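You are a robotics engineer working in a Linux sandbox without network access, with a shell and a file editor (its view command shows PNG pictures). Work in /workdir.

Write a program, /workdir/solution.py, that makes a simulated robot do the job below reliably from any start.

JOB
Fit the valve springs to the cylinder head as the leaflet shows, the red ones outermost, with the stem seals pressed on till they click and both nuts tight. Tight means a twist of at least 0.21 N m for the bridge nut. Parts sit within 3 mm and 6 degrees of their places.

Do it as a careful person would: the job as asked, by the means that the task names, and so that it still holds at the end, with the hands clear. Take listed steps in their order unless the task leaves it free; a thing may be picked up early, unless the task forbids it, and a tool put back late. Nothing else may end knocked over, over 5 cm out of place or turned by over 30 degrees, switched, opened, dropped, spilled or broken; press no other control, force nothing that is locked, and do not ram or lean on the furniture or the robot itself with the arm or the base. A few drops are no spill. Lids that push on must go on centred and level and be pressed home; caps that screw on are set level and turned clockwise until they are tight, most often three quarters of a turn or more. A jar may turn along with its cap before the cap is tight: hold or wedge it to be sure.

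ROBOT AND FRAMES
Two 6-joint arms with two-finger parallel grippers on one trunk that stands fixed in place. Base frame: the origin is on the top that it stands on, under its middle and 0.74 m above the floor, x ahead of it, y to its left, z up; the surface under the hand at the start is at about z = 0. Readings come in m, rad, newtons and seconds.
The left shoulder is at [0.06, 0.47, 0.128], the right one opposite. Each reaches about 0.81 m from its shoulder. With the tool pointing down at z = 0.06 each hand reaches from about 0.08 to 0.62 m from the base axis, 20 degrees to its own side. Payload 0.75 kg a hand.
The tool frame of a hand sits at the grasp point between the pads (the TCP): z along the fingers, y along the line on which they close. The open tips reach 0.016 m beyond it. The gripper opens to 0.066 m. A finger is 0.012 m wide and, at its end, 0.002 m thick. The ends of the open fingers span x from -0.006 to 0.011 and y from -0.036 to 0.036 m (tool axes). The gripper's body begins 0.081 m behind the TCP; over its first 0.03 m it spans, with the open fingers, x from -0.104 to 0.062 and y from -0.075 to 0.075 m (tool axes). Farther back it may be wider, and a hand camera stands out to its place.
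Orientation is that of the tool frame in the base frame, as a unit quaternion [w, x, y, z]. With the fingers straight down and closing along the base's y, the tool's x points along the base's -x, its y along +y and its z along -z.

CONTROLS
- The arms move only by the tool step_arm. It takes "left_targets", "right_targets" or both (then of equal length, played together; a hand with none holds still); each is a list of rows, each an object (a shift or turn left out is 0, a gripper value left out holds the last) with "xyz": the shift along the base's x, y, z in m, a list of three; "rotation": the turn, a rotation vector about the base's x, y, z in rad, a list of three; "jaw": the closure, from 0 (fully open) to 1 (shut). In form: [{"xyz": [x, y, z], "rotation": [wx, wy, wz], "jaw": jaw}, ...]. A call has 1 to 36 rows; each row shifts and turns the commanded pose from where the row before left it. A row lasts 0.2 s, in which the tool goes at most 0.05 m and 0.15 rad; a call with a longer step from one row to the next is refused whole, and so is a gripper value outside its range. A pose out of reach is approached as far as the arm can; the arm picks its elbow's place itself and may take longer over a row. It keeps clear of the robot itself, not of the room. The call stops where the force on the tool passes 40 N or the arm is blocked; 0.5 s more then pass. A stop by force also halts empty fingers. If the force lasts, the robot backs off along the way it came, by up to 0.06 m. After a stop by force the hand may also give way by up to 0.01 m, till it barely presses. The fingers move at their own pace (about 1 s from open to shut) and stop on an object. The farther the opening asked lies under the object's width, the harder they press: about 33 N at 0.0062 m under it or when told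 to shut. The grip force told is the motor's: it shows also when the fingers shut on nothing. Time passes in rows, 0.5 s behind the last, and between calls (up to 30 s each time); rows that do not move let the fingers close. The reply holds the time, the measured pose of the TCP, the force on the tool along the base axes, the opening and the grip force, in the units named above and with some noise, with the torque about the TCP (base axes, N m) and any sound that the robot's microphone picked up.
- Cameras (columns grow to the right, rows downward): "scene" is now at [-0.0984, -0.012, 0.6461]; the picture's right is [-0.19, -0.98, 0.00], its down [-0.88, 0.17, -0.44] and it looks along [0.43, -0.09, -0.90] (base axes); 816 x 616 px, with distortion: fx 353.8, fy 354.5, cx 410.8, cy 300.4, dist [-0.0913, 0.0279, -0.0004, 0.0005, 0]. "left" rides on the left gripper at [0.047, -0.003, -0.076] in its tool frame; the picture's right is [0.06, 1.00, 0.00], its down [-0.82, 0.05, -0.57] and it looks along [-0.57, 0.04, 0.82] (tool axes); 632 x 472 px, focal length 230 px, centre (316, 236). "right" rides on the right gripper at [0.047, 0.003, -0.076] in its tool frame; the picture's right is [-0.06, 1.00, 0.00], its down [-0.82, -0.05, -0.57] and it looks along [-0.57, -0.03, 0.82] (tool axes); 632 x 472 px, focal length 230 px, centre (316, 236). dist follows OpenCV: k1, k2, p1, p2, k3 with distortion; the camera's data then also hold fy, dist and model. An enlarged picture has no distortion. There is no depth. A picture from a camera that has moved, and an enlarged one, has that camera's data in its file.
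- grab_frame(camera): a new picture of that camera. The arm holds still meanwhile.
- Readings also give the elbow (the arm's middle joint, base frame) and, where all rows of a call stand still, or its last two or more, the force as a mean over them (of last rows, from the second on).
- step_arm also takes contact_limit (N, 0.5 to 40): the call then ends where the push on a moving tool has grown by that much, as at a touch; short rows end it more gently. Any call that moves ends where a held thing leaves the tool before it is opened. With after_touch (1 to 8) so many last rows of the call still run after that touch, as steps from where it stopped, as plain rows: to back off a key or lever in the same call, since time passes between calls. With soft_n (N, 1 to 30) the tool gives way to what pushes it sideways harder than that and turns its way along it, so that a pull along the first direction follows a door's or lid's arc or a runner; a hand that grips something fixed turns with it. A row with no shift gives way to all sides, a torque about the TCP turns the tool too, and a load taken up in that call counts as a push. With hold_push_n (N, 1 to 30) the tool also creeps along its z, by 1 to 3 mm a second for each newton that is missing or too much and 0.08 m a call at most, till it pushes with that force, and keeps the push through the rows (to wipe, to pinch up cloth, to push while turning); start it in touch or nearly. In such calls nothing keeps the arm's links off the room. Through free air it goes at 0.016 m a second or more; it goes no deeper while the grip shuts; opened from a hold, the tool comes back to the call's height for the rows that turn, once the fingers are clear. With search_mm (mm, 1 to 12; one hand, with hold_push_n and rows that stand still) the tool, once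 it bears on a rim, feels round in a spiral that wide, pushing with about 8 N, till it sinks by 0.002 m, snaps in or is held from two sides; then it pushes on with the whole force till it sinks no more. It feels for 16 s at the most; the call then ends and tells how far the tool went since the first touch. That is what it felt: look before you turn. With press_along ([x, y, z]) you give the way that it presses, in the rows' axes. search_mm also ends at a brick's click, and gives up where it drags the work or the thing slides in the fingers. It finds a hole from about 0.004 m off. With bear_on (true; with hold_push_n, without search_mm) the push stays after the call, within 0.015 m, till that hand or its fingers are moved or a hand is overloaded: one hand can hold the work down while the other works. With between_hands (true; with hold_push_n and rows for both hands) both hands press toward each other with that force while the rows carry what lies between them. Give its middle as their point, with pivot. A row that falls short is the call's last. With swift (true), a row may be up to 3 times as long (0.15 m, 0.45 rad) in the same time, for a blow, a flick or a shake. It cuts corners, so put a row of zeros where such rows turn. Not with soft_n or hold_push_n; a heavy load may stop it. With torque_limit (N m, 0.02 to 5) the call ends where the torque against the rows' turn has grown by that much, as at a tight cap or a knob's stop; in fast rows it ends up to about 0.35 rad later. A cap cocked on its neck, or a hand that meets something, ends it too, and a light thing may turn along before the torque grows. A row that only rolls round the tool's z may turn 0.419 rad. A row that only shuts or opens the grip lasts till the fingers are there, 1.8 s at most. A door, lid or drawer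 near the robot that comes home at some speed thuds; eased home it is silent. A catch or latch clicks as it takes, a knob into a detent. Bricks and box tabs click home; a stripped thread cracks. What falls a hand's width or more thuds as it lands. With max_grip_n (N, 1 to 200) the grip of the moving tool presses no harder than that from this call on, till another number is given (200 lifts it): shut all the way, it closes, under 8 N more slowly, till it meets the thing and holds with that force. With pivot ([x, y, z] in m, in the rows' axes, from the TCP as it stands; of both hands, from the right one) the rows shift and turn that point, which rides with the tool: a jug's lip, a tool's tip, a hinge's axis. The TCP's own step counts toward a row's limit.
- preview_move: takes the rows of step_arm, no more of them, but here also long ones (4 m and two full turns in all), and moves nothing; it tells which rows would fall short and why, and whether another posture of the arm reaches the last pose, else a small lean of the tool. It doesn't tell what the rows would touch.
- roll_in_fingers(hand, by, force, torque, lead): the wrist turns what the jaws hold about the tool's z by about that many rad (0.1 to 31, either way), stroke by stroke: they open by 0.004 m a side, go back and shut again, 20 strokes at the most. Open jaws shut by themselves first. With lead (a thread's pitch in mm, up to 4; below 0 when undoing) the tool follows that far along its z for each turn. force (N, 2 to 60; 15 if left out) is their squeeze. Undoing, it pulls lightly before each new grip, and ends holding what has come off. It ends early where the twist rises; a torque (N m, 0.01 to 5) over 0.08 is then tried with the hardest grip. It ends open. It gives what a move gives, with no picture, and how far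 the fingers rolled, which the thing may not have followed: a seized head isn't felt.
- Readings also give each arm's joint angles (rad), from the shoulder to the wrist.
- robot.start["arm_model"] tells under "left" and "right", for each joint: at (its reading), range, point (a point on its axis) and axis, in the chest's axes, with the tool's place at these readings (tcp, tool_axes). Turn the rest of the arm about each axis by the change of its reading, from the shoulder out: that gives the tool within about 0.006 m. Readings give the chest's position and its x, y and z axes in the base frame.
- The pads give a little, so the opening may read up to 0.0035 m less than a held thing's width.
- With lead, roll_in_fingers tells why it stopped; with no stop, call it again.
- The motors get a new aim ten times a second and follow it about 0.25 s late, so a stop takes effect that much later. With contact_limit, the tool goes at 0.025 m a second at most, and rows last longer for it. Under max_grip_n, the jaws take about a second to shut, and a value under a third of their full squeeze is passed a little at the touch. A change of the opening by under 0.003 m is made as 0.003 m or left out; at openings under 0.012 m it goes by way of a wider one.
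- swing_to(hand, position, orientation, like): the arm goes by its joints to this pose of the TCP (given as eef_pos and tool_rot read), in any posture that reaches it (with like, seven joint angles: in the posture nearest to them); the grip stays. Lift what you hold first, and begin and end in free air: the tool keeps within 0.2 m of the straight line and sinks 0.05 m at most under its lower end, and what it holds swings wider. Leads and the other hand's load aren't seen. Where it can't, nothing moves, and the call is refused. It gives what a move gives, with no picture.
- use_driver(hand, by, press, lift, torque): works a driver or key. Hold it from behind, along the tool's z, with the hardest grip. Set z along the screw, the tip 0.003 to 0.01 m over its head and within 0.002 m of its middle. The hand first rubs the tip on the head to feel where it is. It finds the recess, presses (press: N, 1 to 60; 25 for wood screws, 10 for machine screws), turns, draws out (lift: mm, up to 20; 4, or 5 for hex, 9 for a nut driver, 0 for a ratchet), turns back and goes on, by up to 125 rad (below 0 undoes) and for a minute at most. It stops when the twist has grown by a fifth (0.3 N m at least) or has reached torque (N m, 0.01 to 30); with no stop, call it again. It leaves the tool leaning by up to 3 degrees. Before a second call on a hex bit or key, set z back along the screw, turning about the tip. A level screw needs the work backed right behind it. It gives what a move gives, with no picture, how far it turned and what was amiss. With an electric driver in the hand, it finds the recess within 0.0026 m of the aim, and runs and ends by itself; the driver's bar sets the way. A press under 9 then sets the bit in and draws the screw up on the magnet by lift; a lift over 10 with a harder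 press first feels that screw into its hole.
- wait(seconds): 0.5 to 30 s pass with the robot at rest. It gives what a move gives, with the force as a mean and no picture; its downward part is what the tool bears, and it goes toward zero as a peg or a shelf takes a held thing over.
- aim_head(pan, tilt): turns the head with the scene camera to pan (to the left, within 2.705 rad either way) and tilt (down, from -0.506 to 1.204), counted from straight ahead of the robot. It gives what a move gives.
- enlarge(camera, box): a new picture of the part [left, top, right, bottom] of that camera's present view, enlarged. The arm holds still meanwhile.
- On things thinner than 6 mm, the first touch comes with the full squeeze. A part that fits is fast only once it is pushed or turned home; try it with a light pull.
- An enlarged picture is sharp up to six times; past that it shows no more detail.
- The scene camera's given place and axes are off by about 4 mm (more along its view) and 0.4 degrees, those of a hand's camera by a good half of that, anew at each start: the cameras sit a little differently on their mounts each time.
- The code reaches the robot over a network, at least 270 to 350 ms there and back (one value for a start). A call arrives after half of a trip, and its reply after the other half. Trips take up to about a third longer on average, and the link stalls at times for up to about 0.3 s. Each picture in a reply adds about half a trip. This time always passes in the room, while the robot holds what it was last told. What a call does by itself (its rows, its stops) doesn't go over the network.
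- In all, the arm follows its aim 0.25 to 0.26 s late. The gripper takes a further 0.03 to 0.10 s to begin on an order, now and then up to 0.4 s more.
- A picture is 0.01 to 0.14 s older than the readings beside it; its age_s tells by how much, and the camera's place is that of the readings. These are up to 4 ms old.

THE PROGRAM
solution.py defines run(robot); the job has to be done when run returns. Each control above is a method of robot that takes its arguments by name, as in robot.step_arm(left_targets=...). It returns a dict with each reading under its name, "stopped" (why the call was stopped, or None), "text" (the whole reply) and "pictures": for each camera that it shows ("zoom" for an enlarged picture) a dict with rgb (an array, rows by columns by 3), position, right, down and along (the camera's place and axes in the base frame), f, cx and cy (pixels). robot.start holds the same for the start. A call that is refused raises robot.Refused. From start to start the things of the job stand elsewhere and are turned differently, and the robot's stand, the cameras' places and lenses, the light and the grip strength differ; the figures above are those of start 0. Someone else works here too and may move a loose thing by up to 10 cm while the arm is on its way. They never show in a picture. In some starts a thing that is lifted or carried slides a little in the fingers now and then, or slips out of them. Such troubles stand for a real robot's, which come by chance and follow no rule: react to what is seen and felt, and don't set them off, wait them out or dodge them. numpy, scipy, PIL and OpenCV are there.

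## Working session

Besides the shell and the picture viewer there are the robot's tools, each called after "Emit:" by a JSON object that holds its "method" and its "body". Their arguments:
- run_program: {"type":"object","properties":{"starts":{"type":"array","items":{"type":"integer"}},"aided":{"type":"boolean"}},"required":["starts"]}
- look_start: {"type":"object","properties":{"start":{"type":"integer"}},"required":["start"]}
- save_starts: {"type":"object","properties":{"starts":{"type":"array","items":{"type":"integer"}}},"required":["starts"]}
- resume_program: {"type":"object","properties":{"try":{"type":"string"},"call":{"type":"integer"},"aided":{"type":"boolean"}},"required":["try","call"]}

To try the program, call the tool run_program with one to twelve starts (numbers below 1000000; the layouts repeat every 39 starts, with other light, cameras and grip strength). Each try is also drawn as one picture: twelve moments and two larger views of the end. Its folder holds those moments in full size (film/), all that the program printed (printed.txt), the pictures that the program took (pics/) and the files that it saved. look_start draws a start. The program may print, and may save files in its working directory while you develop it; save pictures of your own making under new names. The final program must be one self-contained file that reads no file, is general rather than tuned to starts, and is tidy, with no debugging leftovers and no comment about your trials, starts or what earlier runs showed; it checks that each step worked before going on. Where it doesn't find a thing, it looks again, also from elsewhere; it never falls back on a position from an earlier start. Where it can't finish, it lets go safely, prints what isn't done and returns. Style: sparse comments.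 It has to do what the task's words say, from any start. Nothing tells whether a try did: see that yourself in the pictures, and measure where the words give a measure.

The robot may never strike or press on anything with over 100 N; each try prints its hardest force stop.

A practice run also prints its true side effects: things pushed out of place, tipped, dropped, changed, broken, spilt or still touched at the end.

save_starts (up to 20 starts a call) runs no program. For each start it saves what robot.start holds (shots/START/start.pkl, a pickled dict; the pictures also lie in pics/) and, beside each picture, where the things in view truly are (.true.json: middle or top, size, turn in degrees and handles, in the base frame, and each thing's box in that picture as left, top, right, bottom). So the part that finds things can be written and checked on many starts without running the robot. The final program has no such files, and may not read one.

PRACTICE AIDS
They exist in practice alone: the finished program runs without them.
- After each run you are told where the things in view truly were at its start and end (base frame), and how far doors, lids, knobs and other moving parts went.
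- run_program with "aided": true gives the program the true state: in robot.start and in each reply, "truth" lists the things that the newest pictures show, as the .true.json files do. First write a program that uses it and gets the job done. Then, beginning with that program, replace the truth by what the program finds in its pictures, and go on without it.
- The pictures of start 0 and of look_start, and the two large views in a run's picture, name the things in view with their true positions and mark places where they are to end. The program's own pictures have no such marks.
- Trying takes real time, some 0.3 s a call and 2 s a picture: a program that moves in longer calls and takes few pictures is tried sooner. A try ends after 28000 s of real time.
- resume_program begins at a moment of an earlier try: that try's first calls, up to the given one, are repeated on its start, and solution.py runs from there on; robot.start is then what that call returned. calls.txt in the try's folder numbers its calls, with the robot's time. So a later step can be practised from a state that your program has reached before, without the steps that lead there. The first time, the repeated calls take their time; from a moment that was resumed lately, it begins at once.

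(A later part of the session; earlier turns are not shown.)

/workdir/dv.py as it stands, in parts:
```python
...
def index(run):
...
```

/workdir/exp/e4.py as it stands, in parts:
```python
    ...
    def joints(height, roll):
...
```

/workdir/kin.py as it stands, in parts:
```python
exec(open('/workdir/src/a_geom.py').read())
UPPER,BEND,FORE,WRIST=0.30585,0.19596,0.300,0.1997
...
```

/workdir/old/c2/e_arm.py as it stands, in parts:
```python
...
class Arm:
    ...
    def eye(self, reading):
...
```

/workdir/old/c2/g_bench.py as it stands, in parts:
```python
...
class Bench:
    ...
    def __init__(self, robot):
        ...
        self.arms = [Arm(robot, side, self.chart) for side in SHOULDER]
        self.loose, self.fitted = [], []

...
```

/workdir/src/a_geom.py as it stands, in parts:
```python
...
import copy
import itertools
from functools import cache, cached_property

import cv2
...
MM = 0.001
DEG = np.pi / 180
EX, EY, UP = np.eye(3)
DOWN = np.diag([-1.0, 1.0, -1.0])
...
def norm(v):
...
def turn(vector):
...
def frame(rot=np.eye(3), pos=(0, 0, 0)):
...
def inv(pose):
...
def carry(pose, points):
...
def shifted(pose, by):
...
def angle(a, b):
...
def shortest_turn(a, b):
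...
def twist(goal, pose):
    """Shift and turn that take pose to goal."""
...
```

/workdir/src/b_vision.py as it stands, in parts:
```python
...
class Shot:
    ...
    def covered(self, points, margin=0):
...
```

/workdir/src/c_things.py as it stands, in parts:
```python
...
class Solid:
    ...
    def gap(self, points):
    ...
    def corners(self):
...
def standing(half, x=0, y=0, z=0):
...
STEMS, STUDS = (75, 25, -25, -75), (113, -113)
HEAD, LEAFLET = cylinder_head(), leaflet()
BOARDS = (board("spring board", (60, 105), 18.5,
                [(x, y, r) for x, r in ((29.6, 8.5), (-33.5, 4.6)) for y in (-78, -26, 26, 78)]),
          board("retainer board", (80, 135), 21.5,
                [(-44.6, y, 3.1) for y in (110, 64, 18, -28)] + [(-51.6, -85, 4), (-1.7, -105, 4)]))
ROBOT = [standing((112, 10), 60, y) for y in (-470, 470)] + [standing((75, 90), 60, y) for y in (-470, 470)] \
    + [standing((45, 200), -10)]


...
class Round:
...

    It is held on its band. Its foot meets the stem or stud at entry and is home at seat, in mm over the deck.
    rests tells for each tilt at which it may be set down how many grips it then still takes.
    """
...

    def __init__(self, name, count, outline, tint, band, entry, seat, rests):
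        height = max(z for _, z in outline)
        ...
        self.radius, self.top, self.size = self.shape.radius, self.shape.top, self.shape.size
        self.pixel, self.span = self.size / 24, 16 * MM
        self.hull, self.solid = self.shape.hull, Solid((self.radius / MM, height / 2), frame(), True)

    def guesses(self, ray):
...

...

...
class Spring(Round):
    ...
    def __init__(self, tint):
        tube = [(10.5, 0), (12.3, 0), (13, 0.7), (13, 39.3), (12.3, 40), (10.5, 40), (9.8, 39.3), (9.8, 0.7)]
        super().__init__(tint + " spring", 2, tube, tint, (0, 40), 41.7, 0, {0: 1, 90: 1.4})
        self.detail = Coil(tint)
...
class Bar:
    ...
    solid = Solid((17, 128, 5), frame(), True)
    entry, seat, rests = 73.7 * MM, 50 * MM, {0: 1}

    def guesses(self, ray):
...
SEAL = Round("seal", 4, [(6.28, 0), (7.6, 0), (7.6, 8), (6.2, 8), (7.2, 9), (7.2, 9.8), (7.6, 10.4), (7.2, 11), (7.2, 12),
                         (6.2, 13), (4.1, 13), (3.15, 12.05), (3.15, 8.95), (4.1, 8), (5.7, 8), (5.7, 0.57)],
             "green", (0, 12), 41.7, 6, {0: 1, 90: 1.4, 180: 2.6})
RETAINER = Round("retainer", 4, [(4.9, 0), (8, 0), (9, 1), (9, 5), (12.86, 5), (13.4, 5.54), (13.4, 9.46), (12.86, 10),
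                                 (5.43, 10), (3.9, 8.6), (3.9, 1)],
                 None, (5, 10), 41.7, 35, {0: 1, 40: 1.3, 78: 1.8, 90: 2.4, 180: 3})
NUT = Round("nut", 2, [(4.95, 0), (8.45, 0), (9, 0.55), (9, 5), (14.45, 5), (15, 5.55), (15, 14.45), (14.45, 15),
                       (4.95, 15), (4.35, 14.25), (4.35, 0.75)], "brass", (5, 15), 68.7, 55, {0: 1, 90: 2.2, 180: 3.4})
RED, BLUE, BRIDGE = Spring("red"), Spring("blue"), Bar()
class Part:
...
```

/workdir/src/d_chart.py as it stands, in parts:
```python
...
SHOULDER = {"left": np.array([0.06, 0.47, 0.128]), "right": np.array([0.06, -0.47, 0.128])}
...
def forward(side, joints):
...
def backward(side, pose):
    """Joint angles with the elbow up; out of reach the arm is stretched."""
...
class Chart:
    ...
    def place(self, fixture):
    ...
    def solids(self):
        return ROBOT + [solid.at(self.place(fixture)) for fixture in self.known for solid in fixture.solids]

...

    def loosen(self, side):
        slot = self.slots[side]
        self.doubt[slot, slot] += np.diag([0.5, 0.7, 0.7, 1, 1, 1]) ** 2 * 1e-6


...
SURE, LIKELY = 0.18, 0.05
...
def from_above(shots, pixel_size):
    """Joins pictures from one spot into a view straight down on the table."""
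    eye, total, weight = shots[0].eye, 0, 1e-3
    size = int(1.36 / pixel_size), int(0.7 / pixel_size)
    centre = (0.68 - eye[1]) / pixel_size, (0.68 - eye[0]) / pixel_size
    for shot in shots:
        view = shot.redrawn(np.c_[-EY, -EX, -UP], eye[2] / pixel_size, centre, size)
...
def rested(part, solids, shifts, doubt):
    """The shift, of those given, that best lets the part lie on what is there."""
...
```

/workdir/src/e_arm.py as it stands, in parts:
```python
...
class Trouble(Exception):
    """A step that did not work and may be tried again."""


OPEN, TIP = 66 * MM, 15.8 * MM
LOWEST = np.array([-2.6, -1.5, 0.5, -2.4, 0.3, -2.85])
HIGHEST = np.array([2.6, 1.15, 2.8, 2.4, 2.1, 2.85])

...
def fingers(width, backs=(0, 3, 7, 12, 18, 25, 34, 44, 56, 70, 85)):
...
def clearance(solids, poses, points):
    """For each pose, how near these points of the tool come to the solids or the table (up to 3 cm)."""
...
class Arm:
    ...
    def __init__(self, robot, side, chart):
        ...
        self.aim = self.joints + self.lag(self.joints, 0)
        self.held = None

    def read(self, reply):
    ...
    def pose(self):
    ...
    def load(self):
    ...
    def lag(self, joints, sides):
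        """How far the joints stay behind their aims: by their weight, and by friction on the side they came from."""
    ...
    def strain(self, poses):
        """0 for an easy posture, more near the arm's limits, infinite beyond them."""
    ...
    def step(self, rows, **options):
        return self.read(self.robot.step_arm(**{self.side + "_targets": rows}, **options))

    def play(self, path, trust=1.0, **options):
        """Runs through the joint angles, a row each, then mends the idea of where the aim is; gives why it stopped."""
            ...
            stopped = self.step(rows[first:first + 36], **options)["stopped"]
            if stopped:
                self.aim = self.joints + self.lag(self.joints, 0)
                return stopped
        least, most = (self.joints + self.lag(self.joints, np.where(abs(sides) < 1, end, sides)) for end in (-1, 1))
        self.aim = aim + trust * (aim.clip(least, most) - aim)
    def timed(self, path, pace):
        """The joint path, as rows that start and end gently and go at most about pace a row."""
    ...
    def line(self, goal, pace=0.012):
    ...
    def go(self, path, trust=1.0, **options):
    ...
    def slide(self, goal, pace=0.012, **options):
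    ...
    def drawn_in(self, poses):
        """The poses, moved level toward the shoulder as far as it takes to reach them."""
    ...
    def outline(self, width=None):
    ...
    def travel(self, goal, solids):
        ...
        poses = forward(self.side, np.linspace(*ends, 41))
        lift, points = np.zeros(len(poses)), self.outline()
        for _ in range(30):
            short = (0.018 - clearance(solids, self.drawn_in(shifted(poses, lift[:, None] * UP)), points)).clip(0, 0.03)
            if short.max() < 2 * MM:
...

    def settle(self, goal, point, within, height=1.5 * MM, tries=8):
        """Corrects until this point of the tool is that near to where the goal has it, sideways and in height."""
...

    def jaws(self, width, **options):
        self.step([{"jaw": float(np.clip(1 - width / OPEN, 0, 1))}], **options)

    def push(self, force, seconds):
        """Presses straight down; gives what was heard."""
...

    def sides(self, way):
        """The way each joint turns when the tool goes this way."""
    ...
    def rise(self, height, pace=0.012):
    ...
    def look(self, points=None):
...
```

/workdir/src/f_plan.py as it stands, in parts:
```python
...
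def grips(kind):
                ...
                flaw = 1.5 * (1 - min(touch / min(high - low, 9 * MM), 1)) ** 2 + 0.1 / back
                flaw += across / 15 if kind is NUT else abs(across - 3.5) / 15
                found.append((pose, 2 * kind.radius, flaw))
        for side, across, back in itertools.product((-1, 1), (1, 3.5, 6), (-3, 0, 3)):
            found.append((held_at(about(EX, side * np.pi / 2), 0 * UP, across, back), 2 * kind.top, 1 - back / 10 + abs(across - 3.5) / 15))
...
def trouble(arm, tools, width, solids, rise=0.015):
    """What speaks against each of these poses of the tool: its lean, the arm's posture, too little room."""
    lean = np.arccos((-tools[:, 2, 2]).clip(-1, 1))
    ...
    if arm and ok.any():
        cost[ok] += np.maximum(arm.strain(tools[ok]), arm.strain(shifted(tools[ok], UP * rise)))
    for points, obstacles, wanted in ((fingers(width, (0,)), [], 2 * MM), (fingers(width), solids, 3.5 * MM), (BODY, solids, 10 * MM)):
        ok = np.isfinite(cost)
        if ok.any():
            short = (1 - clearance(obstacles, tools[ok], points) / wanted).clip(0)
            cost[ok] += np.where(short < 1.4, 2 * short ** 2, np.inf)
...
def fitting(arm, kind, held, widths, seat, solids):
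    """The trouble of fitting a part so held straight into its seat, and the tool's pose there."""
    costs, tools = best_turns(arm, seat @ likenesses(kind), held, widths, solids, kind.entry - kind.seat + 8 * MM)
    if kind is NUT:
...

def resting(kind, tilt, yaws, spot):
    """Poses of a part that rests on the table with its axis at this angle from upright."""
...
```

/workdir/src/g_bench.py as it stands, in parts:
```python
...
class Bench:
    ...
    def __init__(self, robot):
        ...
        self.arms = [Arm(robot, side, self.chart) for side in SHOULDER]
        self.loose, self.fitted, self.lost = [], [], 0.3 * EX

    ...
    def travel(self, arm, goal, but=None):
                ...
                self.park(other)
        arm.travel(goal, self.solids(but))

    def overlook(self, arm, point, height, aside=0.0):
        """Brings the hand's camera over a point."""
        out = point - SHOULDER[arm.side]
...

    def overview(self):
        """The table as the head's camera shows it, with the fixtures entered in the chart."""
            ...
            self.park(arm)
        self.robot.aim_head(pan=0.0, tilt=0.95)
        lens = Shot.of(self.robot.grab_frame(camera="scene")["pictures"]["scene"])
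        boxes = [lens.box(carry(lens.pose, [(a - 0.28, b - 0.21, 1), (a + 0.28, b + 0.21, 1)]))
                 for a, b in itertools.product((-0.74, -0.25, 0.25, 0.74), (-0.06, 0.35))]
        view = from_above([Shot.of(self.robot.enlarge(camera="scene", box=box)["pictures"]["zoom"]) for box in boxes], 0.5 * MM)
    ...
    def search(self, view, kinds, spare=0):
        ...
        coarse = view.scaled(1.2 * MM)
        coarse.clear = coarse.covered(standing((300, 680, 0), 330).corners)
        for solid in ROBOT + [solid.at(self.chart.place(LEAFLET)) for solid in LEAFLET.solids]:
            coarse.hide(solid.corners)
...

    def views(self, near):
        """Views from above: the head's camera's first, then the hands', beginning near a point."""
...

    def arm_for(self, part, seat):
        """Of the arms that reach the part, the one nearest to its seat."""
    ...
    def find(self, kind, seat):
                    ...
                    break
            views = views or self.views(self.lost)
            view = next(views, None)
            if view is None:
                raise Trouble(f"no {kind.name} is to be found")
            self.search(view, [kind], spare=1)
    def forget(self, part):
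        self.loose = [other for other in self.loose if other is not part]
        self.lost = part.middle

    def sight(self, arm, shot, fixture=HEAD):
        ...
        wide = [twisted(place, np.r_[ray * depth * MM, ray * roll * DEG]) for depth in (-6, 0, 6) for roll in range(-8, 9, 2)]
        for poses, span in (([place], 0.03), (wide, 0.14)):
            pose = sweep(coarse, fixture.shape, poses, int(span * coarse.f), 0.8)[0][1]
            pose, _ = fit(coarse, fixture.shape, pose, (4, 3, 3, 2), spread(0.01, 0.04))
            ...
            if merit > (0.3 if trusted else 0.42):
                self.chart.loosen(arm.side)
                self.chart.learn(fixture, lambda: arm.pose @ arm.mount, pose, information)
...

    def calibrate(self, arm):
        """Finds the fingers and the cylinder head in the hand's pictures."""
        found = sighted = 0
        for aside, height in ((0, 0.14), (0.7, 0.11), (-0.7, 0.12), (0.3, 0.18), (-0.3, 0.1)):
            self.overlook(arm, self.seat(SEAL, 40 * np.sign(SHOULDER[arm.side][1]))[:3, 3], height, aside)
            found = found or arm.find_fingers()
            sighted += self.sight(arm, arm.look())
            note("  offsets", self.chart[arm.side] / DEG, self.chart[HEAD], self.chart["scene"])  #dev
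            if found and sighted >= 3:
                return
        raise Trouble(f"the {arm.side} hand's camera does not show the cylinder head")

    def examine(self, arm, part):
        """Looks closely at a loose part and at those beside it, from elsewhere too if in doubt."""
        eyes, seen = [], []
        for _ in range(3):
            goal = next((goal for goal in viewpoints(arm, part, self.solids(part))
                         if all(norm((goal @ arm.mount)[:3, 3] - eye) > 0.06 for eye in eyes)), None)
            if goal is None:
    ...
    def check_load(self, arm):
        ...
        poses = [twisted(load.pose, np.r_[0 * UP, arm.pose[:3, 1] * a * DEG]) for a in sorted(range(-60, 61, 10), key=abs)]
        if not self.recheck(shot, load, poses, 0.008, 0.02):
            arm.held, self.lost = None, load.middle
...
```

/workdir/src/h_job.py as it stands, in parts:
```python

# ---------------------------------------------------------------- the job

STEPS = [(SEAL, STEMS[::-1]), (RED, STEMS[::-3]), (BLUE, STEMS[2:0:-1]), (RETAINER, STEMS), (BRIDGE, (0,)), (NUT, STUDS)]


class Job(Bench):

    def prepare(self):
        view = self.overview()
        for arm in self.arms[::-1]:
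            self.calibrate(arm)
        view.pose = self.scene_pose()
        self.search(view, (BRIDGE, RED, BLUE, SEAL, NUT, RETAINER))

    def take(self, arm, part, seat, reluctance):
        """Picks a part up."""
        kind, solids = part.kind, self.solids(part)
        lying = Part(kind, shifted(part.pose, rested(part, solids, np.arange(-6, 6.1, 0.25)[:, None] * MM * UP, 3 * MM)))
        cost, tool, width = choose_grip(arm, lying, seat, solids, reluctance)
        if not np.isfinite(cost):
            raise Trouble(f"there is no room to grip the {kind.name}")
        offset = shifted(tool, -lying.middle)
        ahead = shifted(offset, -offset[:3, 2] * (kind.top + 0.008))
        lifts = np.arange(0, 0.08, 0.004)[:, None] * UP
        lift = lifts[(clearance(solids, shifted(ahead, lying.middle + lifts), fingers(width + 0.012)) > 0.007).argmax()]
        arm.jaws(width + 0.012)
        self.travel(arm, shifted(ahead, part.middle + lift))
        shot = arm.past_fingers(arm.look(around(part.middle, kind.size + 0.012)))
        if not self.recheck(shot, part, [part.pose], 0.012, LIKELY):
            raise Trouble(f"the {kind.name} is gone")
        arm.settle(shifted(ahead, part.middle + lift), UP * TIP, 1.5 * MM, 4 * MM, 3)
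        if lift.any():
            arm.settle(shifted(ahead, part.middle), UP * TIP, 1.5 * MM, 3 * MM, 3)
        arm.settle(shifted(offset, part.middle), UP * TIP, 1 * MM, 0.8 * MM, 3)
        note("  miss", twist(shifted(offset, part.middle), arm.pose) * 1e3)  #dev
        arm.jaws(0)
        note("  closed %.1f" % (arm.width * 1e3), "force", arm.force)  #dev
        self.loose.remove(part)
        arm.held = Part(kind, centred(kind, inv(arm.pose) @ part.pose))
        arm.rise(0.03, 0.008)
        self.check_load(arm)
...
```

```bash
cd /workdir && ./py - <<'EOF'
def sub(p,*pairs):
    s=open(p).read()
    for a,b in pairs:
        if isinstance(a,tuple): a=s[s.index(a[0]):s.index(a[1])] if a[1] else s[s.index(a[0]):]
        assert s.count(a)==1,(p,a,s.count(a))
        s=s.replace(a,b)
    open(p,'w').write(s)
open('ed.py','w').write('''def sub(p,*pairs):
    p='/workdir/src/'+p; s=open(p).read()
    for a,b in pairs:
        if isinstance(a,tuple): i=s.index(a[0]); a=s[i:s.index(a[1],i)] if a[1] else s[i:]
        assert s.count(a)==1,(p,a,s.count(a))
        s=s.replace(a,b)
    open(p,'w').write(s)
''')
EOF
./py - <<'EOF'
from ed import sub
sub('a_geom.py',("import itertools\n","import itertools\nfrom contextlib import suppress\n"))
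sub('c_things.py',
("""    + [standing((45, 200), -10)]
""","""    + [standing((45, 200), -10), standing((20, 700, 300), 710)]
"""),
("ROBOT = [","ROOM = ["),
("""    It is held on its band. Its foot meets the stem or stud at entry and is home at seat, in mm over the deck.
""","""    It is held on its band. Its foot meets the stem or stud at entry and is home at seat, in mm over the deck;
    up to slack over that it may be let go.
"""),
("def __init__(self, name, count, outline, tint, band, entry, seat, rests):","def __init__(self, name, count, outline, tint, band, entry, seat, slack, rests):"),
("""        self.pixel, self.span = self.size / 24, 16 * MM
""","""        self.pixel, self.span = self.size / 24, 16 * MM
        self.slack, self.ends = slack * MM, np.outer((-1, 1), UP * self.top)
"""),
("41.7, 0, {0: 1, 90: 1.4})","41.7, 0, 2.4, {0: 1, 90: 1.4})"),
("    entry, seat, rests = 73.7 * MM, 50 * MM, {0: 1}\n","    entry, seat, slack, rests = 73.7 * MM, 50 * MM, 2.8 * MM, {0: 1}\n    ends = np.outer(STUDS, EY * MM)\n"),
("41.7, 6, {","41.7, 6, 12, {"),("41.7, 35, {","41.7, 35, 2.6, {"),("68.7, 55, {","68.7, 55, 10.5, {"),
)
sub('d_chart.py',("return ROBOT +","return ROOM +"),
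("""    def loosen(self, side):
        slot = self.slots[side]
        self.doubt[slot, slot] += np.diag([0.5, 0.7, 0.7, 1, 1, 1]) ** 2 * 1e-6
""","""    def loosen(self, side, fixture):
        \"\"\"Allows for offsets that change with the posture, and for boards that shift.\"\"\"
        slot = self.slots[side]
        self.doubt[slot, slot] += np.diag([0.5, 0.7, 0.7, 1, 1, 1]) ** 2 * 1e-6
        if fixture is not HEAD:
            slot = self.slots[fixture]
            self.doubt[slot, slot] += np.diag([MM, MM, 0.005]) ** 2
"""),
("""    size = int(1.36 / pixel_size), int(0.7 / pixel_size)
    centre = (0.68 - eye[1]) / pixel_size, (0.68 - eye[0]) / pixel_size
""","""    size = int(1.36 / pixel_size), int(0.88 / pixel_size)
    centre = (0.68 - eye[1]) / pixel_size, (0.74 - eye[0]) / pixel_size
"""))
sub('e_arm.py',
("""    \"\"\"A step that did not work and may be tried again.\"\"\"
""","""    \"\"\"A step that did not work and may be tried again.\"\"\"


class Stuck(Exception):
    \"\"\"A step that is given up.\"\"\"
"""),
("        self.held = None\n","        self.held, self.shunned = None, []\n"),
("""        return self.read(self.robot.step_arm(**{self.side + "_targets": rows}, **options))
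""","""        reply = self.read(self.robot.step_arm(**{self.side + "_targets": rows}, **options))
        if reply["stopped"]:
            self.aim = self.joints + self.lag(self.joints, 0)
        if self.held and (self.width < 7 * MM or "left the tool" in (reply["stopped"] or "")):
            name, self.held = self.held.kind.name, None
            raise Trouble(f"a {name} slipped out of the {self.side} hand")
        return reply
"""),
("""            if stopped:
                self.aim = self.joints + self.lag(self.joints, 0)
                return stopped
""","""            if stopped:
                return stopped
"""),
("""        lift, points = np.zeros(len(poses)), self.outline()
""","""        lift, points = np.zeros(len(poses)), self.outline()
        solids = [solid for solid in solids if solid.corners[:, 2].max() < 0.35]
"""),
(("    def settle(self","    def jaws("),'''    def settle(self, goal, points, within, height, tries, **options):
        """Corrects until these points of the tool are that near to where the goal has them, sideways and in height."""
        stops = 0
        for attempt in range(tries):
            miss = (carry(goal, points) - carry(self.pose, points)) / (1 + 0.15 * attempt)
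            if norm(miss[..., :2]).max() < within and abs(miss[..., 2]).max() < height:
                return
            stopped = self.play(self.line(goal), 0.6, **options)
            stops += bool(stopped)
            if stopped and (stops > 1 or not options):
                raise Trouble(f"the {self.side} arm was stopped: {stopped}")

'''),
(("    def push(self","    def sides("),'''    def push(self, force, seconds, **options):
        """Presses straight down; gives what was heard."""
        rows = [{}] * min(round(seconds * 5), 36)
        reply = self.step(rows, hold_push_n=float(force), press_along=[0, 0, -1], **options)
        if not reply["stopped"]:
            self.aim = self.joints + self.lag(self.joints, self.sides(-UP))
        return reply.get("heard") or ""

'''))
sub('f_plan.py',
("""        cost[ok] += np.maximum(arm.strain(tools[ok]), arm.strain(shifted(tools[ok], UP * rise)))
""","""        cost[ok] += np.maximum(arm.strain(tools[ok]), arm.strain(shifted(tools[ok], UP * rise)))
        for failed in arm.shunned:
            alike = abs(tools[:, :3, 1] @ failed[:3, 1]) * (tools[:, :3, 2] @ failed[:3, 2])
            cost += (6 * alike - 4.8).clip(0) * (norm(tools[:, :3, 3] - failed[:3, 3]) < 0.03)
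"""),
('its lean, the arm\'s posture, too little room."""','lean, posture, past failures, too little room."""'),
("""                flaw += across / 15 if kind is NUT else abs(across - 3.5) / 15
                found.append((pose, 2 * kind.radius, flaw))
""","""                found.append((pose, 2 * kind.radius, flaw + abs(across - 3.5) / 15))
"""),
(("    costs, tools = best_turns(arm, seat @ likenesses(kind)","def resting("),"""    return best_turns(arm, seat @ likenesses(kind), held, widths, solids, kind.entry - kind.seat + 8 * MM)


"""))
sub('g_bench.py',
("self.loose, self.fitted, self.lost = [], [], 0.3 * EX","self.loose, self.fitted = [], []"),
("""        arm.travel(goal, self.solids(but))
""","""        arm.travel(goal, self.solids(but))
        if norm(twist(arm.drawn_in(goal), arm.pose)[:3]) > 0.03:
            arm.travel(goal, self.solids(but))
"""),
("def overview(self):","def overview(self, pan=0.0):"),("pan=0.0, tilt","pan=pan, tilt"),
("(-0.06, 0.35))]","(-0.16, 0.25, 0.66))]"),
("""        coarse.clear = coarse.covered(standing((300, 680, 0), 330).corners)
        for solid in ROBOT + [""","""        coarse.clear = coarse.covered(standing((420 if spare else 280, 680, 0), 310).corners)
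        for solid in ROOM[:-1] + ["""),
(("    def views(self","    def arm_for("),'''    def views(self):
        """Views from above: the head's camera's, then the hands', beginning where the work was going on."""
        near = min(self.arms, key=lambda arm: arm.pose[2, 3]).pose[:3, 3]
        yield self.overview()
        spots = np.array(list(itertools.product((0, 0.14, 0.29, 0.43, 0.56), np.arange(-0.5, 0.51, 1 / 6), [0])))
        for spot in spots[norm(spots - near).argsort()]:
            arm = self.nearest_arm(spot)
            if 0.2 < norm(spot - SHOULDER[arm.side]) < 0.65 and ROOM[-2].gap(spot) > 0.1:
                arm.jaws(OPEN)
                self.overlook(arm, spot, 0.13 + 0.04 * (abs(spot[1]) < 0.2))
                yield from_above([arm.past_fingers(arm.look())], 0.6 * MM)
        yield from map(self.overview, (0.25, -0.25))

'''),
("self.views(self.lost)","self.views()"),('raise Trouble(f"no {kind.name} is to be found")','raise Stuck(f"no {kind.name} is to be found")'),
("""        self.lost = part.middle
""",""),
("for poses, span in (([place], 0.03), (wide, 0.14)):","for poses, span in (([place], 7 if fixture is HEAD else 13), (wide, 32)):"),
("int(span * coarse.f), 0.8)","span, 0.8)"),("self.chart.loosen(arm.side)","self.chart.loosen(arm.side, fixture)"),
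(("    def calibrate(","    def examine("),'''    def calibrate(self, arm):
        """Finds the fingers, the cylinder head and the nearer board in the hand's pictures."""
        found = sighted = 0
        for aside, height in ((0, 0.14), (0.7, 0.11), (-0.7, 0.12), (0.3, 0.18), (-0.3, 0.1)):
            if not found or sighted < 3:
                self.overlook(arm, self.seat(SEAL, 40 * np.sign(SHOULDER[arm.side][1]))[:3, 3], height, aside)
                found = found or arm.find_fingers()
                sighted += self.sight(arm, arm.look())
        if not found or sighted < 3:
            raise Trouble(f"the {arm.side} hand's camera does not show the cylinder head")
        for board in BOARDS:
            if board in self.chart.known and self.nearest_arm(self.chart.place(board)[:3, 3]) is arm:
                for aside, height in ((0, 0.15), (0.7, 0.11)):
                    self.overlook(arm, self.chart.place(board)[:3, 3], height, aside)
                    self.sight(arm, arm.look(), board)
        note("  offsets", self.chart[arm.side] / DEG, self.chart[HEAD], self.chart["scene"] * 1e3)  #dev

'''),
(("        if not self.recheck(shot, load, poses",None),'''        if self.recheck(shot, load, poses, 0.008, LIKELY) and abs(carry(inv(arm.pose), load.middle)[1]) < 2.5 * MM:
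            arm.held = Part(kind, inv(arm.pose) @ load.pose)
        note("  held", arm.held.middle * 1e3, arm.held.pose[:3, 2], "width %.1f" % (arm.width * 1e3))  #dev
'''))
open('src/h_job.py','w').write('''

# ---------------------------------------------------------------- the job

STEPS = [(SEAL, STEMS[::-1]), (RED, STEMS[::-3]), (BLUE, STEMS[2:0:-1]), (RETAINER, STEMS), (BRIDGE, (0,)), (NUT, STUDS)]
STROKE, PITCH, TIGHT = 2.55, 1.25 * MM, 0.27


class Job(Bench):

    def __init__(self, robot):
        super().__init__(robot)
        self.setbacks = Trouble, robot.Refused, ValueError, cv2.error
        self.clicked, self.tight = set(), set()

    def prepare(self, attempt):
        view = self.overview((0.0, 0.25, -0.25)[attempt % 3])
        if HEAD not in self.chart.known:
            raise Trouble("the cylinder head is not to be seen")
        for arm in self.arms[::-1]:
            self.calibrate(arm)
        view.pose = self.scene_pose()
        self.search(view, (BRIDGE, RED, BLUE, SEAL, NUT, RETAINER))
        return True

    def take(self, arm, part, seat, reluctance):
        """Picks a part up."""
        kind, solids = part.kind, self.solids(part)
        drops = np.arange(-6, 6.1, 0.25)[:, None] * MM * UP
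        lying = Part(kind, shifted(part.pose, rested(part, solids, drops, 3 * MM)))
        cost, tool, width = choose_grip(arm, lying, seat, solids, reluctance)
        if not np.isfinite(cost):
            self.loose = sorted(self.loose, key=lambda other: other is part)
            raise Trouble(f"there is no room to grip a {kind.name}")
        offset = shifted(tool, -lying.middle)
        ahead = shifted(offset, -offset[:3, 2] * (kind.top + 0.008))
        lifts = np.arange(0, 0.08, 0.004)[:, None] * UP
        room = clearance(solids, shifted(ahead, lying.middle + lifts), fingers(width + 0.012))
        lift = lifts[(room > 0.007).argmax()]
        arm.jaws(width + 0.012)
        self.travel(arm, shifted(ahead, part.middle + lift))
        shot = arm.past_fingers(arm.look(around(part.middle, kind.size + 0.012)))
        arm.shunned.append(tool)
        if not self.recheck(shot, part, [part.pose], 0.012, LIKELY):
            raise Trouble(f"a {kind.name} is no longer where it was")
        arm.settle(shifted(ahead, part.middle + lift), UP * TIP, 1.5 * MM, 4 * MM, 3)
        if lift.any():
            arm.settle(shifted(ahead, part.middle), UP * TIP, 1.5 * MM, 3 * MM, 3, contact_limit=18)
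        arm.settle(shifted(offset, part.middle), UP * TIP, 1 * MM, 0.8 * MM, 5, contact_limit=18)
        note("  miss", twist(shifted(offset, part.middle), arm.pose) * 1e3)  #dev
        arm.jaws(0)
        note("  closed %.1f" % (arm.width * 1e3), "force", arm.force)  #dev
        if arm.width < width - 5 * MM:
            arm.jaws(width + 0.012)
            raise Trouble(f"the fingers missed a {kind.name}")
        self.forget(part)
        arm.held = Part(kind, centred(kind, inv(arm.pose) @ part.pose))
        arm.rise(0.03, 0.008)
        arm.shunned.pop()
        self.check_load(arm)

    def aimed(self, arm, rot, y, height):
        """The tool's pose, turned about like rot, that holds its part true and that far over its seat."""
        held, seat = arm.held, self.seat(arm.held.kind, y)
        axis = rot @ held.pose[:3, 2]
        rot = shortest_turn(axis * np.sign(axis[2]), UP) @ rot
        if held.kind is BRIDGE:
            axis = rot @ held.pose[:3, 1]
            rot = shortest_turn(axis * np.sign(axis @ seat[:3, 1]), seat[:3, 1]) @ rot
        return frame(rot, seat[:3, 3] + UP * height - rot @ held.middle)

    def hover(self, arm, rot, y):
        """Brings the held part just over its stem or stud."""
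        kind = arm.held.kind
        entry = kind.entry - kind.seat
        self.travel(arm, self.aimed(arm, rot, y, entry + 0.018))
        for height, within in ((6 * MM, 1.5 * MM), (5 * MM, 0.6 * MM)):
            if not self.sight(arm, arm.look()):
                raise Trouble("the cylinder head is not where it was")
            self.check_load(arm)
            arm.settle(self.aimed(arm, rot, y, entry + height), carry(arm.held.pose, kind.ends), within, 3 * MM, 6)

    def let_go(self, arm):
        part, arm.held = arm.load, None
        arm.jaws(arm.width + 0.012)
        arm.rise(0.035, 0.008)
        return part

    def put_down(self, arm, heir):
        """Sets the held part on the table, for another grip."""
        kind, tool = arm.held.kind, choose_rest(arm, heir, self.solids())
        if tool is None:
            raise Trouble(f"there is no place to put a {kind.name} down")
        self.travel(arm, shifted(tool, UP * 0.022))
        self.check_load(arm)
        arm.slide(shifted(tool, UP * (0.005 - carry(tool, arm.held.hull)[:, 2].min())), 0.005)
        arm.push(1.5, 2)
        self.loose.insert(0, self.let_go(arm))

    def over_seat(self, part, y):
        """How far a part is from its seat: sideways, in height and in its tilt."""
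        seat = self.seat(part.kind, y)
        axis = part.pose[:3, 2] * (np.sign(part.pose[2, 2]) if part.kind.either_way else 1)
        off = part.middle - seat[:3, 3]
        note("  over seat", off * 1e3, "tilt %.1f" % (angle(axis, UP) / DEG))  #dev
        return norm(off[:2]), off[2], angle(axis, UP)

    def insert(self, arm, rot, y):
        """Lets the held part down its stem or stud, feeling for the way where it catches."""
        kind = arm.held.kind
        arm.shunned.append(self.aimed(arm, rot, y, 0))
        self.hover(arm, rot, y)
        checkpoint(self, "hover_%s%d" % (kind.name[:3], y), rot=rot, y=y)  #dev
        height = kind.entry - kind.seat - 4 * MM
        arm.slide(self.aimed(arm, rot, y, height), 0.003)
        for attempt in range(3):
            heard = arm.push(8, 1, search_mm=3.5) if attempt else arm.push(2.5, 1 + height / 0.014)
            if "snap" in heard and kind is SEAL:
                self.clicked.add(y)
            self.sight(arm, arm.look())
            self.check_load(arm)
            aside, height, tilt = self.over_seat(arm.load, y)
            if aside > 4.5 * MM or tilt > 12 * DEG:
                break
            if height < kind.slack:
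                return self.let_go(arm)
        raise Trouble(f"a {kind.name} did not go on")

    def inspect(self, arm, kind, y, height=0.0):
        """The part that is on this stem or stud."""
        self.sight(arm, arm.look())
        part = Part(kind, shifted(self.seat(kind, y), UP * height))
        shot = arm.past_fingers(arm.look(around(part.middle, kind.size + 0.012)))
        found = self.recheck(shot, part, [part.pose], 0.01, 1.5 * LIKELY) or self.examine(arm, part)
        truth(kind.name, self.seat(kind, y)[:3, 3])  #dev
        if not found:
            raise Trouble(f"a {kind.name} is not in its place")
        return part

    def confirm(self, arm, kind, y):
        """Makes sure that the part sits in its place."""
        part = self.inspect(arm, kind, y, 8 * MM * (kind is NUT))
        aside, height, tilt = self.over_seat(part, y)
        if aside > 2.6 * MM or not -3 * MM < height < kind.slack or tilt > (10 if kind is SEAL else 5.5) * DEG:
            self.loose.insert(0, part)
            raise Trouble(f"a {kind.name} does not sit right")
        self.fitted.append((kind, y))

    def advance(self, kind, y, attempt):
        """Gets a part of this kind into its place, or a grip nearer to that."""
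        seat, reluctance = self.seat(kind, y), min(0.6 * attempt, 2.5)
        arm = next((arm for arm in self.arms if arm.held), None)
        if arm is None:
            arm, part = self.find(kind, seat)
            self.take(arm, part, seat, reluctance)
        costs, tools = fitting(arm, kind, arm.held.pose[None], np.array([arm.width]), seat, self.solids())
        note("  fitting cost %.1f" % costs[0], arm.side, "lean %.0f" % (angle(tools[0, :3, 2], -UP) / DEG))  #dev
        if costs[0] > REGRASP + reluctance:
            self.put_down(arm, self.nearest_arm(seat[:3, 3]))
            return False
        self.insert(arm, tools[0, :3, :3], y)
        self.confirm(arm, kind, y)
        return True

    def press_on(self, y, attempt):
        """Presses a seal home with the fingertips, either side of the stem."""
        arm = self.nearest_arm(self.seat(SEAL, y)[:3, 3])
        held = held_at(DOWN, UP * SEAL.top, 3.5, 0)
        tool = best_turns(arm, self.seat(SEAL, y) @ SPINS, held[None], np.array([0.004]), self.solids())[1][0]
        arm.shunned.append(tool)
        arm.jaws(0.02)
        self.travel(arm, shifted(tool, UP * 0.04))
        self.sight(arm, arm.look())
        goal = frame(tool[:3, :3], self.seat(SEAL, y)[:3, 3] - tool[:3, :3] @ held[:3, 3])
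        arm.slide(shifted(goal, UP * 0.016), 0.005)
        arm.jaws(0.0085)
        arm.settle(shifted(goal, UP * 0.013), UP * TIP, 0.7 * MM, 3 * MM, 6)
        if "snap" in arm.push(30 if attempt else 26, 3) + arm.push(1, 2.4):
            self.clicked.add(y)
        arm.rise(0.04)
        arm.jaws(0.026)
        height = self.over_seat(self.inspect(arm, SEAL, y), y)[1]
        return y in self.clicked or attempt >= 3 and height < 0.7 * MM

    def wind(self, y, short, attempt):
        """Turns a nut down, stroke by stroke, till it is that short of its seat or tight."""
        arm, height = self.nearest_arm(self.seat(NUT, y)[:3, 3]), 4 * MM

        def posture(height, roll):
            grip = frame(DOWN, self.seat(NUT, y)[:3, 3] + UP * (height + TIP - 2.5 * MM))
            return np.r_[backward(arm.side, grip)[:5], roll]

        def roll(height, to, **options):
            path = np.linspace(arm.joints + self.chart[arm.side], posture(height, to), 9)
            return arm.play(arm.timed(path, 0.01), **options)

        arm.jaws(0.044)
        self.travel(arm, forward(arm.side, posture(0.035, -STROKE)))
        for _ in range(16):
            height = self.over_seat(self.inspect(arm, NUT, y, height), y)[1]
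            if height < short:
                break
            arm.settle(forward(arm.side, posture(height, -STROKE)), UP * TIP, 0.8 * MM, 1.5 * MM, 5)
            arm.jaws(0)
            if arm.width < 2 * NUT.radius - 4 * MM:
                raise Trouble("the fingers missed a nut")
            turned = min(2 * STROKE, (height - short) / PITCH * 2 * np.pi + 1.5)
            stopped = roll(height - turned * PITCH / 4, turned - STROKE, torque_limit=TIGHT)
            note("  stroke", stopped, "q6 %.2f" % arm.joints[5], _D["last"][arm.side + "_torque"], _D["last"].get("heard"))  #dev
            if stopped and height > 4 * MM:
                roll(height, -STROKE, torque_limit=2 * TIGHT)
            arm.jaws(0.044)
            if stopped and height <= 4 * MM:
                if "torque" not in stopped and "twist" not in stopped:
                    raise Trouble(f"the {arm.side} arm was stopped: {stopped}")
                if arm.joints[5] < 0.8 - STROKE:
                    self.tight.add(y)
                    break
            roll(height + 0.002, -STROKE)
        else:
            raise Trouble("a nut does not get tight")
        arm.rise(0.035, 0.008)
        return True

    def persist(self, step, *arguments):
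        """Tries a step until it has worked."""
        why = "it did not work"
        for attempt in range(10):
            note("#####", step.__name__, *[getattr(a, "name", a) for a in arguments], "attempt", attempt)  #dev
            checkpoint(self, "%s_%s_%d" % (step.__name__[:3], "".join(str(getattr(a, "name", a))[:4].strip() for a in arguments), attempt))  #dev
            try:
                if step(*arguments, attempt):
                    for arm in self.arms:
                        arm.shunned = []
                    return
            except self.setbacks as setback:
                why = str(setback)
                note("TROUBLE", setback if isinstance(setback, Trouble) else traceback.format_exc())  #dev
                for arm in self.arms:
                    self.back_off(arm)
        raise Stuck(why)

    def back_off(self, arm):
        with suppress(*self.setbacks):
            if not arm.held and arm.width > 0.012:
                arm.jaws(arm.width + 0.004)
            if arm.pose[2, 3] < 0.2:
                arm.rise(0.03)

    def work(self):
        self.persist(self.prepare)
        for kind, places in STEPS:
            for y in places:
                self.persist(self.advance, kind, y)
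                if kind is SEAL and y not in self.clicked:
                    self.persist(self.press_on, y)
            self.loose = [part for part in self.loose if part.kind is not kind]
        self.tighten()

    def tighten(self):
        """Runs both nuts down before either bears on the bridge, then tightens them in turn."""
        for y in STUDS:
            self.persist(self.wind, y, 1.2 * MM)
        for y in STUDS[::-1] + STUDS[1:]:
            self.persist(self.wind, y, -np.inf)

    def retire(self):
        """Sets down what is still held and takes the hands out of the way."""
        for arm in self.arms:
            with suppress(*self.setbacks):
                if arm.held:
                    self.put_down(arm, arm)
            with suppress(*self.setbacks):
                if arm.held:
                    arm.push(2, 7)
                    self.let_go(arm)
            with suppress(*self.setbacks):
                self.park(arm)

    def undone(self):
        missing = [(kind, sum((kind, y) not in self.fitted for y in places)) for kind, places in STEPS]
        counts = [(f"{kind.name} not fitted", count) for kind, count in missing]
        counts += [("seal not heard to click", len(STEMS) - len(self.clicked)),
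                   ("nut not tight", len(STUDS) - len(self.tight))]
        return [f"{count} x {what}" for what, count in counts if count]


def run(robot):
    job = Job(robot)
    try:
        job.work()
    except Stuck as stuck:
        print(f"Stopped: {stuck}.")
    job.retire()
    print("Not done: " + ", ".join(job.undone()) + "." if job.undone() else "All parts are fitted and both nuts are tight.")
''')
EOF
grep -n "ROBOT\|\.lost" src/*.py
cat > exp/e6.py <<'EOF'
def experiment(robot):
    job, x = restore("/workdir/runs/016_start5/cp_nut113.pkl", robot); arm = job.arms[0]
    job.setbacks = Trouble, robot.Refused, ValueError, cv2.error
    job.clicked, job.tight = set(STEMS), set()
    for a in job.arms: a.shunned = []
    job.let_go(arm)
    job.confirm(arm, NUT, 113)
    job.persist(job.advance, NUT, -113)
    job.tighten()
    job.retire()
    print(job.undone())
EOF
./py build.py dev exp/e6.py
```

```text
1982 lines
```

Emit:
{"method": "resume_program", "body": {"try": "016_start5", "call": 1120, "aided": true}}

```text
start 5: the program ran to its end; ended at 2964 s after 337 calls; force stops 0; side effects: none; picture: runs/020_start5/film.png
truly, at the start (base frame, m): red valve spring middle [0.342, 0.273, 0.034], turned 158.0 degrees; spring retainer middle [0.431, -0.261, 0.005], turned 152.0 degrees; blue valve spring middle [0.3, 0.34, 0.034], turned -73.0 degrees; spring retainer middle [0.38, -0.263, 0.019], turned -51.0 degrees; blue valve spring middle [0.191, 0.253, 0.013], turned -83.0 degrees; spring retainer middle [0.22, -0.341, 0.005], turned -10.0 degrees; red valve spring middle [0.332, 0.137, 0.034], turned -47.0 degrees; spring retainer middle [0.428, -0.334, 0.005], turned -154.0 degrees; spring bridge middle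 [0.425, -0.453, 0.016], turned -172.0 degrees; stem seal middle [0.264, 0.238, 0.021], turned 178.0 degrees; stem seal middle [0.36, 0.189, 0.007], turned -158.0 degrees; stem seal middle [0.354, 0.359, 0.007], turned -156.0 degrees; stem seal middle [0.209, 0.334, 0.007], turned 165.0 degrees; bridge nut middle [0.331, -0.295, 0.022], turned -85.0 degrees; bridge nut middle [0.223, -0.402, 0.01], turned -108.0 degrees; twin head middle [0.275, -0.05, 0.071], turned -90.0 degrees
truly, at the end (base frame, m): red valve spring middle [0.274, -0.127, 0.092], turned 94.0 degrees; spring retainer middle [0.275, -0.127, 0.112], turned -154.0 degrees; blue valve spring middle [0.275, -0.027, 0.092], turned -48.0 degrees; spring retainer middle [0.275, -0.077, 0.112], turned -24.0 degrees; blue valve spring middle [0.274, -0.077, 0.092], turned 89.0 degrees; spring retainer middle [0.275, 0.023, 0.112], turned 48.0 degrees; red valve spring middle [0.275, 0.023, 0.092], turned -76.0 degrees; spring retainer middle [0.275, -0.027, 0.112], turned -108.0 degrees; spring bridge middle [0.275, -0.053, 0.122], turned -90.0 degrees; stem seal middle [0.275, 0.023, 0.085], turned 2.0 degrees; bridge nut middle [0.273, -0.165, 0.134], turned -132.0 degrees; bridge nut middle [0.275, 0.061, 0.135], turned 9.0 degrees; twin head middle [0.274, -0.052, 0.071], turned -91.0 degrees; retainer board middle [0.315, -0.365, 0.011], turned -90.0 degrees; valve spring leaflet middle [0.559, -0.005, 0.133], turned -93.0 degrees; spring board middle [0.293, 0.24, 0.01], turned -91.0 degrees
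Traceback (most recent call last):
  File "solution.py", line 1965, in run
    (globals().get("experiment") or _final_run)(_Robot(robot))
    ~~~~~~~~~~~~~~~~~~~~~~~~~~~~~~~~~~~~~~~~~~~^^^^^^^^^^^^^^^
  File "solution.py", line 1980, in experiment
    job.tighten()
    ~~~~~~~~~~~^^
  File "solution.py", line 1844, in tighten
    self.persist(self.wind, y, -np.inf)
    ~~~~~~~~~~~~^^^^^^^^^^^^^^^^^^^^^^^
  File "solution.py", line 1820, in persist
    raise Stuck(why)
<run_path>.Stuck: the right arm was stopped: stopped in row 23 (right hand): the held thing left the tool; the commanded pose is now the measured one
```

```bash
cd /workdir; grep -E "#####|TROUBLE|TRUTH|stroke|  grip|fitting|rest cost|closed|miss" runs/020_start5/log.txt | sed -E "s/; the commanded pose is now the measured one//; s/ +/ /g" | cut -c1-170 | head -120
```

```text
1124 2122 TRUTH bridge nut [0.275, 0.063, 0.142] tilt 0
1124 2122 ##### advance nut -113 attempt 0
1129 2133 grip nut tilt 1 lean 0 [ 3.5 0. 12.3] cost 0.0 [ 0. 3. inf inf]
1138 2147 miss [-0.01 0.43 -0.04 3.16 0.15 3.01]
1139 2148 closed 29.1 force [-0.3 0. 0. ]
1141 2150 fitting cost 0.0 right lean 1
1159 2173 TRUTH bridge nut [0.275, -0.163, 0.142] tilt 0
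1159 2173 ##### wind 113 0.0012 attempt 0
1164 2184 TRUTH bridge nut [0.275, 0.063, 0.142] tilt 0
1168 2202 stroke None q6 2.55 [-0.17, 0.19, 0.1] None
1173 2216 TRUTH bridge nut [0.275, 0.063, 0.141] tilt 0
1180 2236 stroke None q6 2.55 [-0.11, 0.05, 0.1] None
1185 2250 TRUTH bridge nut [0.275, 0.063, 0.14] tilt 0
1191 2275 stroke None q6 2.55 [-0.02, 0.06, 0.09] None
1196 2289 TRUTH bridge nut [0.275, 0.063, 0.139] tilt 0
1200 2308 stroke None q6 2.54 [-0.27, 0.14, 0.09] None
1205 2322 TRUTH bridge nut [0.275, 0.063, 0.138] tilt 0
1212 2344 stroke None q6 2.55 [-0.12, 0.1, 0.1] None
1217 2359 TRUTH bridge nut [0.275, 0.063, 0.137] tilt 0
1222 2376 stroke None q6 2.55 [-0.01, 0.01, 0.09] None
1227 2391 TRUTH bridge nut [0.275, 0.063, 0.136] tilt 0
1232 2407 stroke None q6 0.79 [-0.01, 0.12, 0.04] None
1237 2418 TRUTH bridge nut [0.275, 0.063, 0.135] tilt 0
1238 2421 ##### wind -113 0.0012 attempt 0
1244 2436 TRUTH bridge nut [0.275, -0.163, 0.142] tilt 0
1248 2457 stroke None q6 2.50 [-0.09, 0.1, 0.11] None
1253 2471 TRUTH bridge nut [0.275, -0.163, 0.141] tilt 0
1259 2490 stroke None q6 2.50 [0.06, 0.19, 0.07] None
1264 2504 TRUTH bridge nut [0.275, -0.163, 0.14] tilt 0
1269 2522 stroke None q6 2.51 [0.07, 0.16, 0.05] None
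1274 2536 TRUTH bridge nut [0.275, -0.163, 0.139] tilt 0
1280 2556 stroke None q6 2.50 [0.07, 0.2, 0.08] None
1285 2570 TRUTH bridge nut [0.275, -0.163, 0.138] tilt 0
1290 2589 stroke None q6 2.50 [0.01, 0.04, 0.1] None
1295 2603 TRUTH bridge nut [0.275, -0.163, 0.137] tilt 0
1300 2621 stroke None q6 2.50 [-0.07, -0.28, 0.1] None
1305 2635 TRUTH bridge nut [0.275, -0.163, 0.136] tilt 0
1308 2645 stroke None q6 -0.57 [0.13, -0.21, 0.05] None
1312 2652 TRUTH bridge nut [0.275, -0.163, 0.136] tilt 0
1313 2655 ##### wind -113 -inf attempt 0
1317 2657 TRUTH bridge nut [0.275, -0.163, 0.136] tilt 0
1323 2677 stroke None q6 2.50 [-0.13, -0.14, 0.1] None
1328 2691 TRUTH bridge nut [0.275, -0.163, 0.135] tilt 0
1334 2707 stroke stopped in row 2 (right hand): the held thing left the tool q6 1.17 [0.04, -0.04, -0.05] None
1335 2709 TROUBLE the right arm was stopped: stopped in row 2 (right hand): the held thing left the tool
1338 2713 ##### wind -113 -inf attempt 1
1343 2724 TRUTH bridge nut [0.275, -0.163, 0.134] tilt 0
1348 2740 stroke stopped in row 36 (right hand): the held thing left the tool q6 0.92 [-0.02, -0.06, -0.08] None
1349 2741 TROUBLE the right arm was stopped: stopped in row 36 (right hand): the held thing left the tool
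1352 2746 ##### wind -113 -inf attempt 2
1357 2757 TRUTH bridge nut [0.275, -0.163, 0.134] tilt 0
1361 2769 stroke stopped in row 22 (right hand): the held thing left the tool q6 -0.90 [0.01, -0.03, -0.02] None
1362 2771 TROUBLE the right arm was stopped: stopped in row 22 (right hand): the held thing left the tool
1365 2775 ##### wind -113 -inf attempt 3
1369 2781 TRUTH bridge nut [0.275, -0.163, 0.134] tilt 0
1374 2793 stroke stopped in row 21 (right hand): the held thing left the tool q6 -1.10 [0.01, -0.02, -0.02] None
1375 2795 TROUBLE the right arm was stopped: stopped in row 21 (right hand): the held thing left the tool
1378 2800 ##### wind -113 -inf attempt 4
1382 2805 TRUTH bridge nut [0.275, -0.163, 0.134] tilt 0
1388 2820 stroke stopped in row 27 (right hand): the held thing left the tool q6 -0.23 [0.02, -0.04, -0.06] None
1389 2822 TROUBLE the right arm was stopped: stopped in row 27 (right hand): the held thing left the tool
1392 2827 ##### wind -113 -inf attempt 5
1396 2834 TRUTH bridge nut [0.275, -0.163, 0.134] tilt 0
1401 2849 stroke stopped in row 27 (right hand): the held thing left the tool q6 -0.29 [-0.08, 0.0, -0.02] None
1402 2851 TROUBLE the right arm was stopped: stopped in row 27 (right hand): the held thing left the tool
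1405 2855 ##### wind -113 -inf attempt 6
1409 2862 TRUTH bridge nut [0.275, -0.163, 0.134] tilt 0
1414 2877 stroke stopped in row 28 (right hand): the held thing left the tool q6 -0.17 [-0.05, 0.05, 0.01] None
1415 2878 TROUBLE the right arm was stopped: stopped in row 28 (right hand): the held thing left the tool
1418 2883 ##### wind -113 -inf attempt 7
1422 2890 TRUTH bridge nut [0.273, -0.165, 0.134] tilt 0
1426 2902 stroke stopped in row 23 (right hand): the held thing left the tool q6 -0.99 [0.01, -0.09, -0.03] None
1427 2904 TROUBLE the right arm was stopped: stopped in row 23 (right hand): the held thing left the tool
1430 2908 ##### wind -113 -inf attempt 8
1434 2914 TRUTH bridge nut [0.273, -0.165, 0.134] tilt 0
1439 2929 stroke stopped in row 26 (right hand): the held thing left the tool q6 -0.37 [0.02, 0.0, -0.03] None
1440 2930 TROUBLE the right arm was stopped: stopped in row 26 (right hand): the held thing left the tool
1443 2934 ##### wind -113 -inf attempt 9
1447 2941 TRUTH bridge nut [0.273, -0.165, 0.134] tilt 0
1453 2958 stroke stopped in row 23 (right hand): the held thing left the tool q6 -0.84 [0.03, -0.06, -0.06] None
1454 2959 TROUBLE the right arm was stopped: stopped in row 23 (right hand): the held thing left the tool
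```

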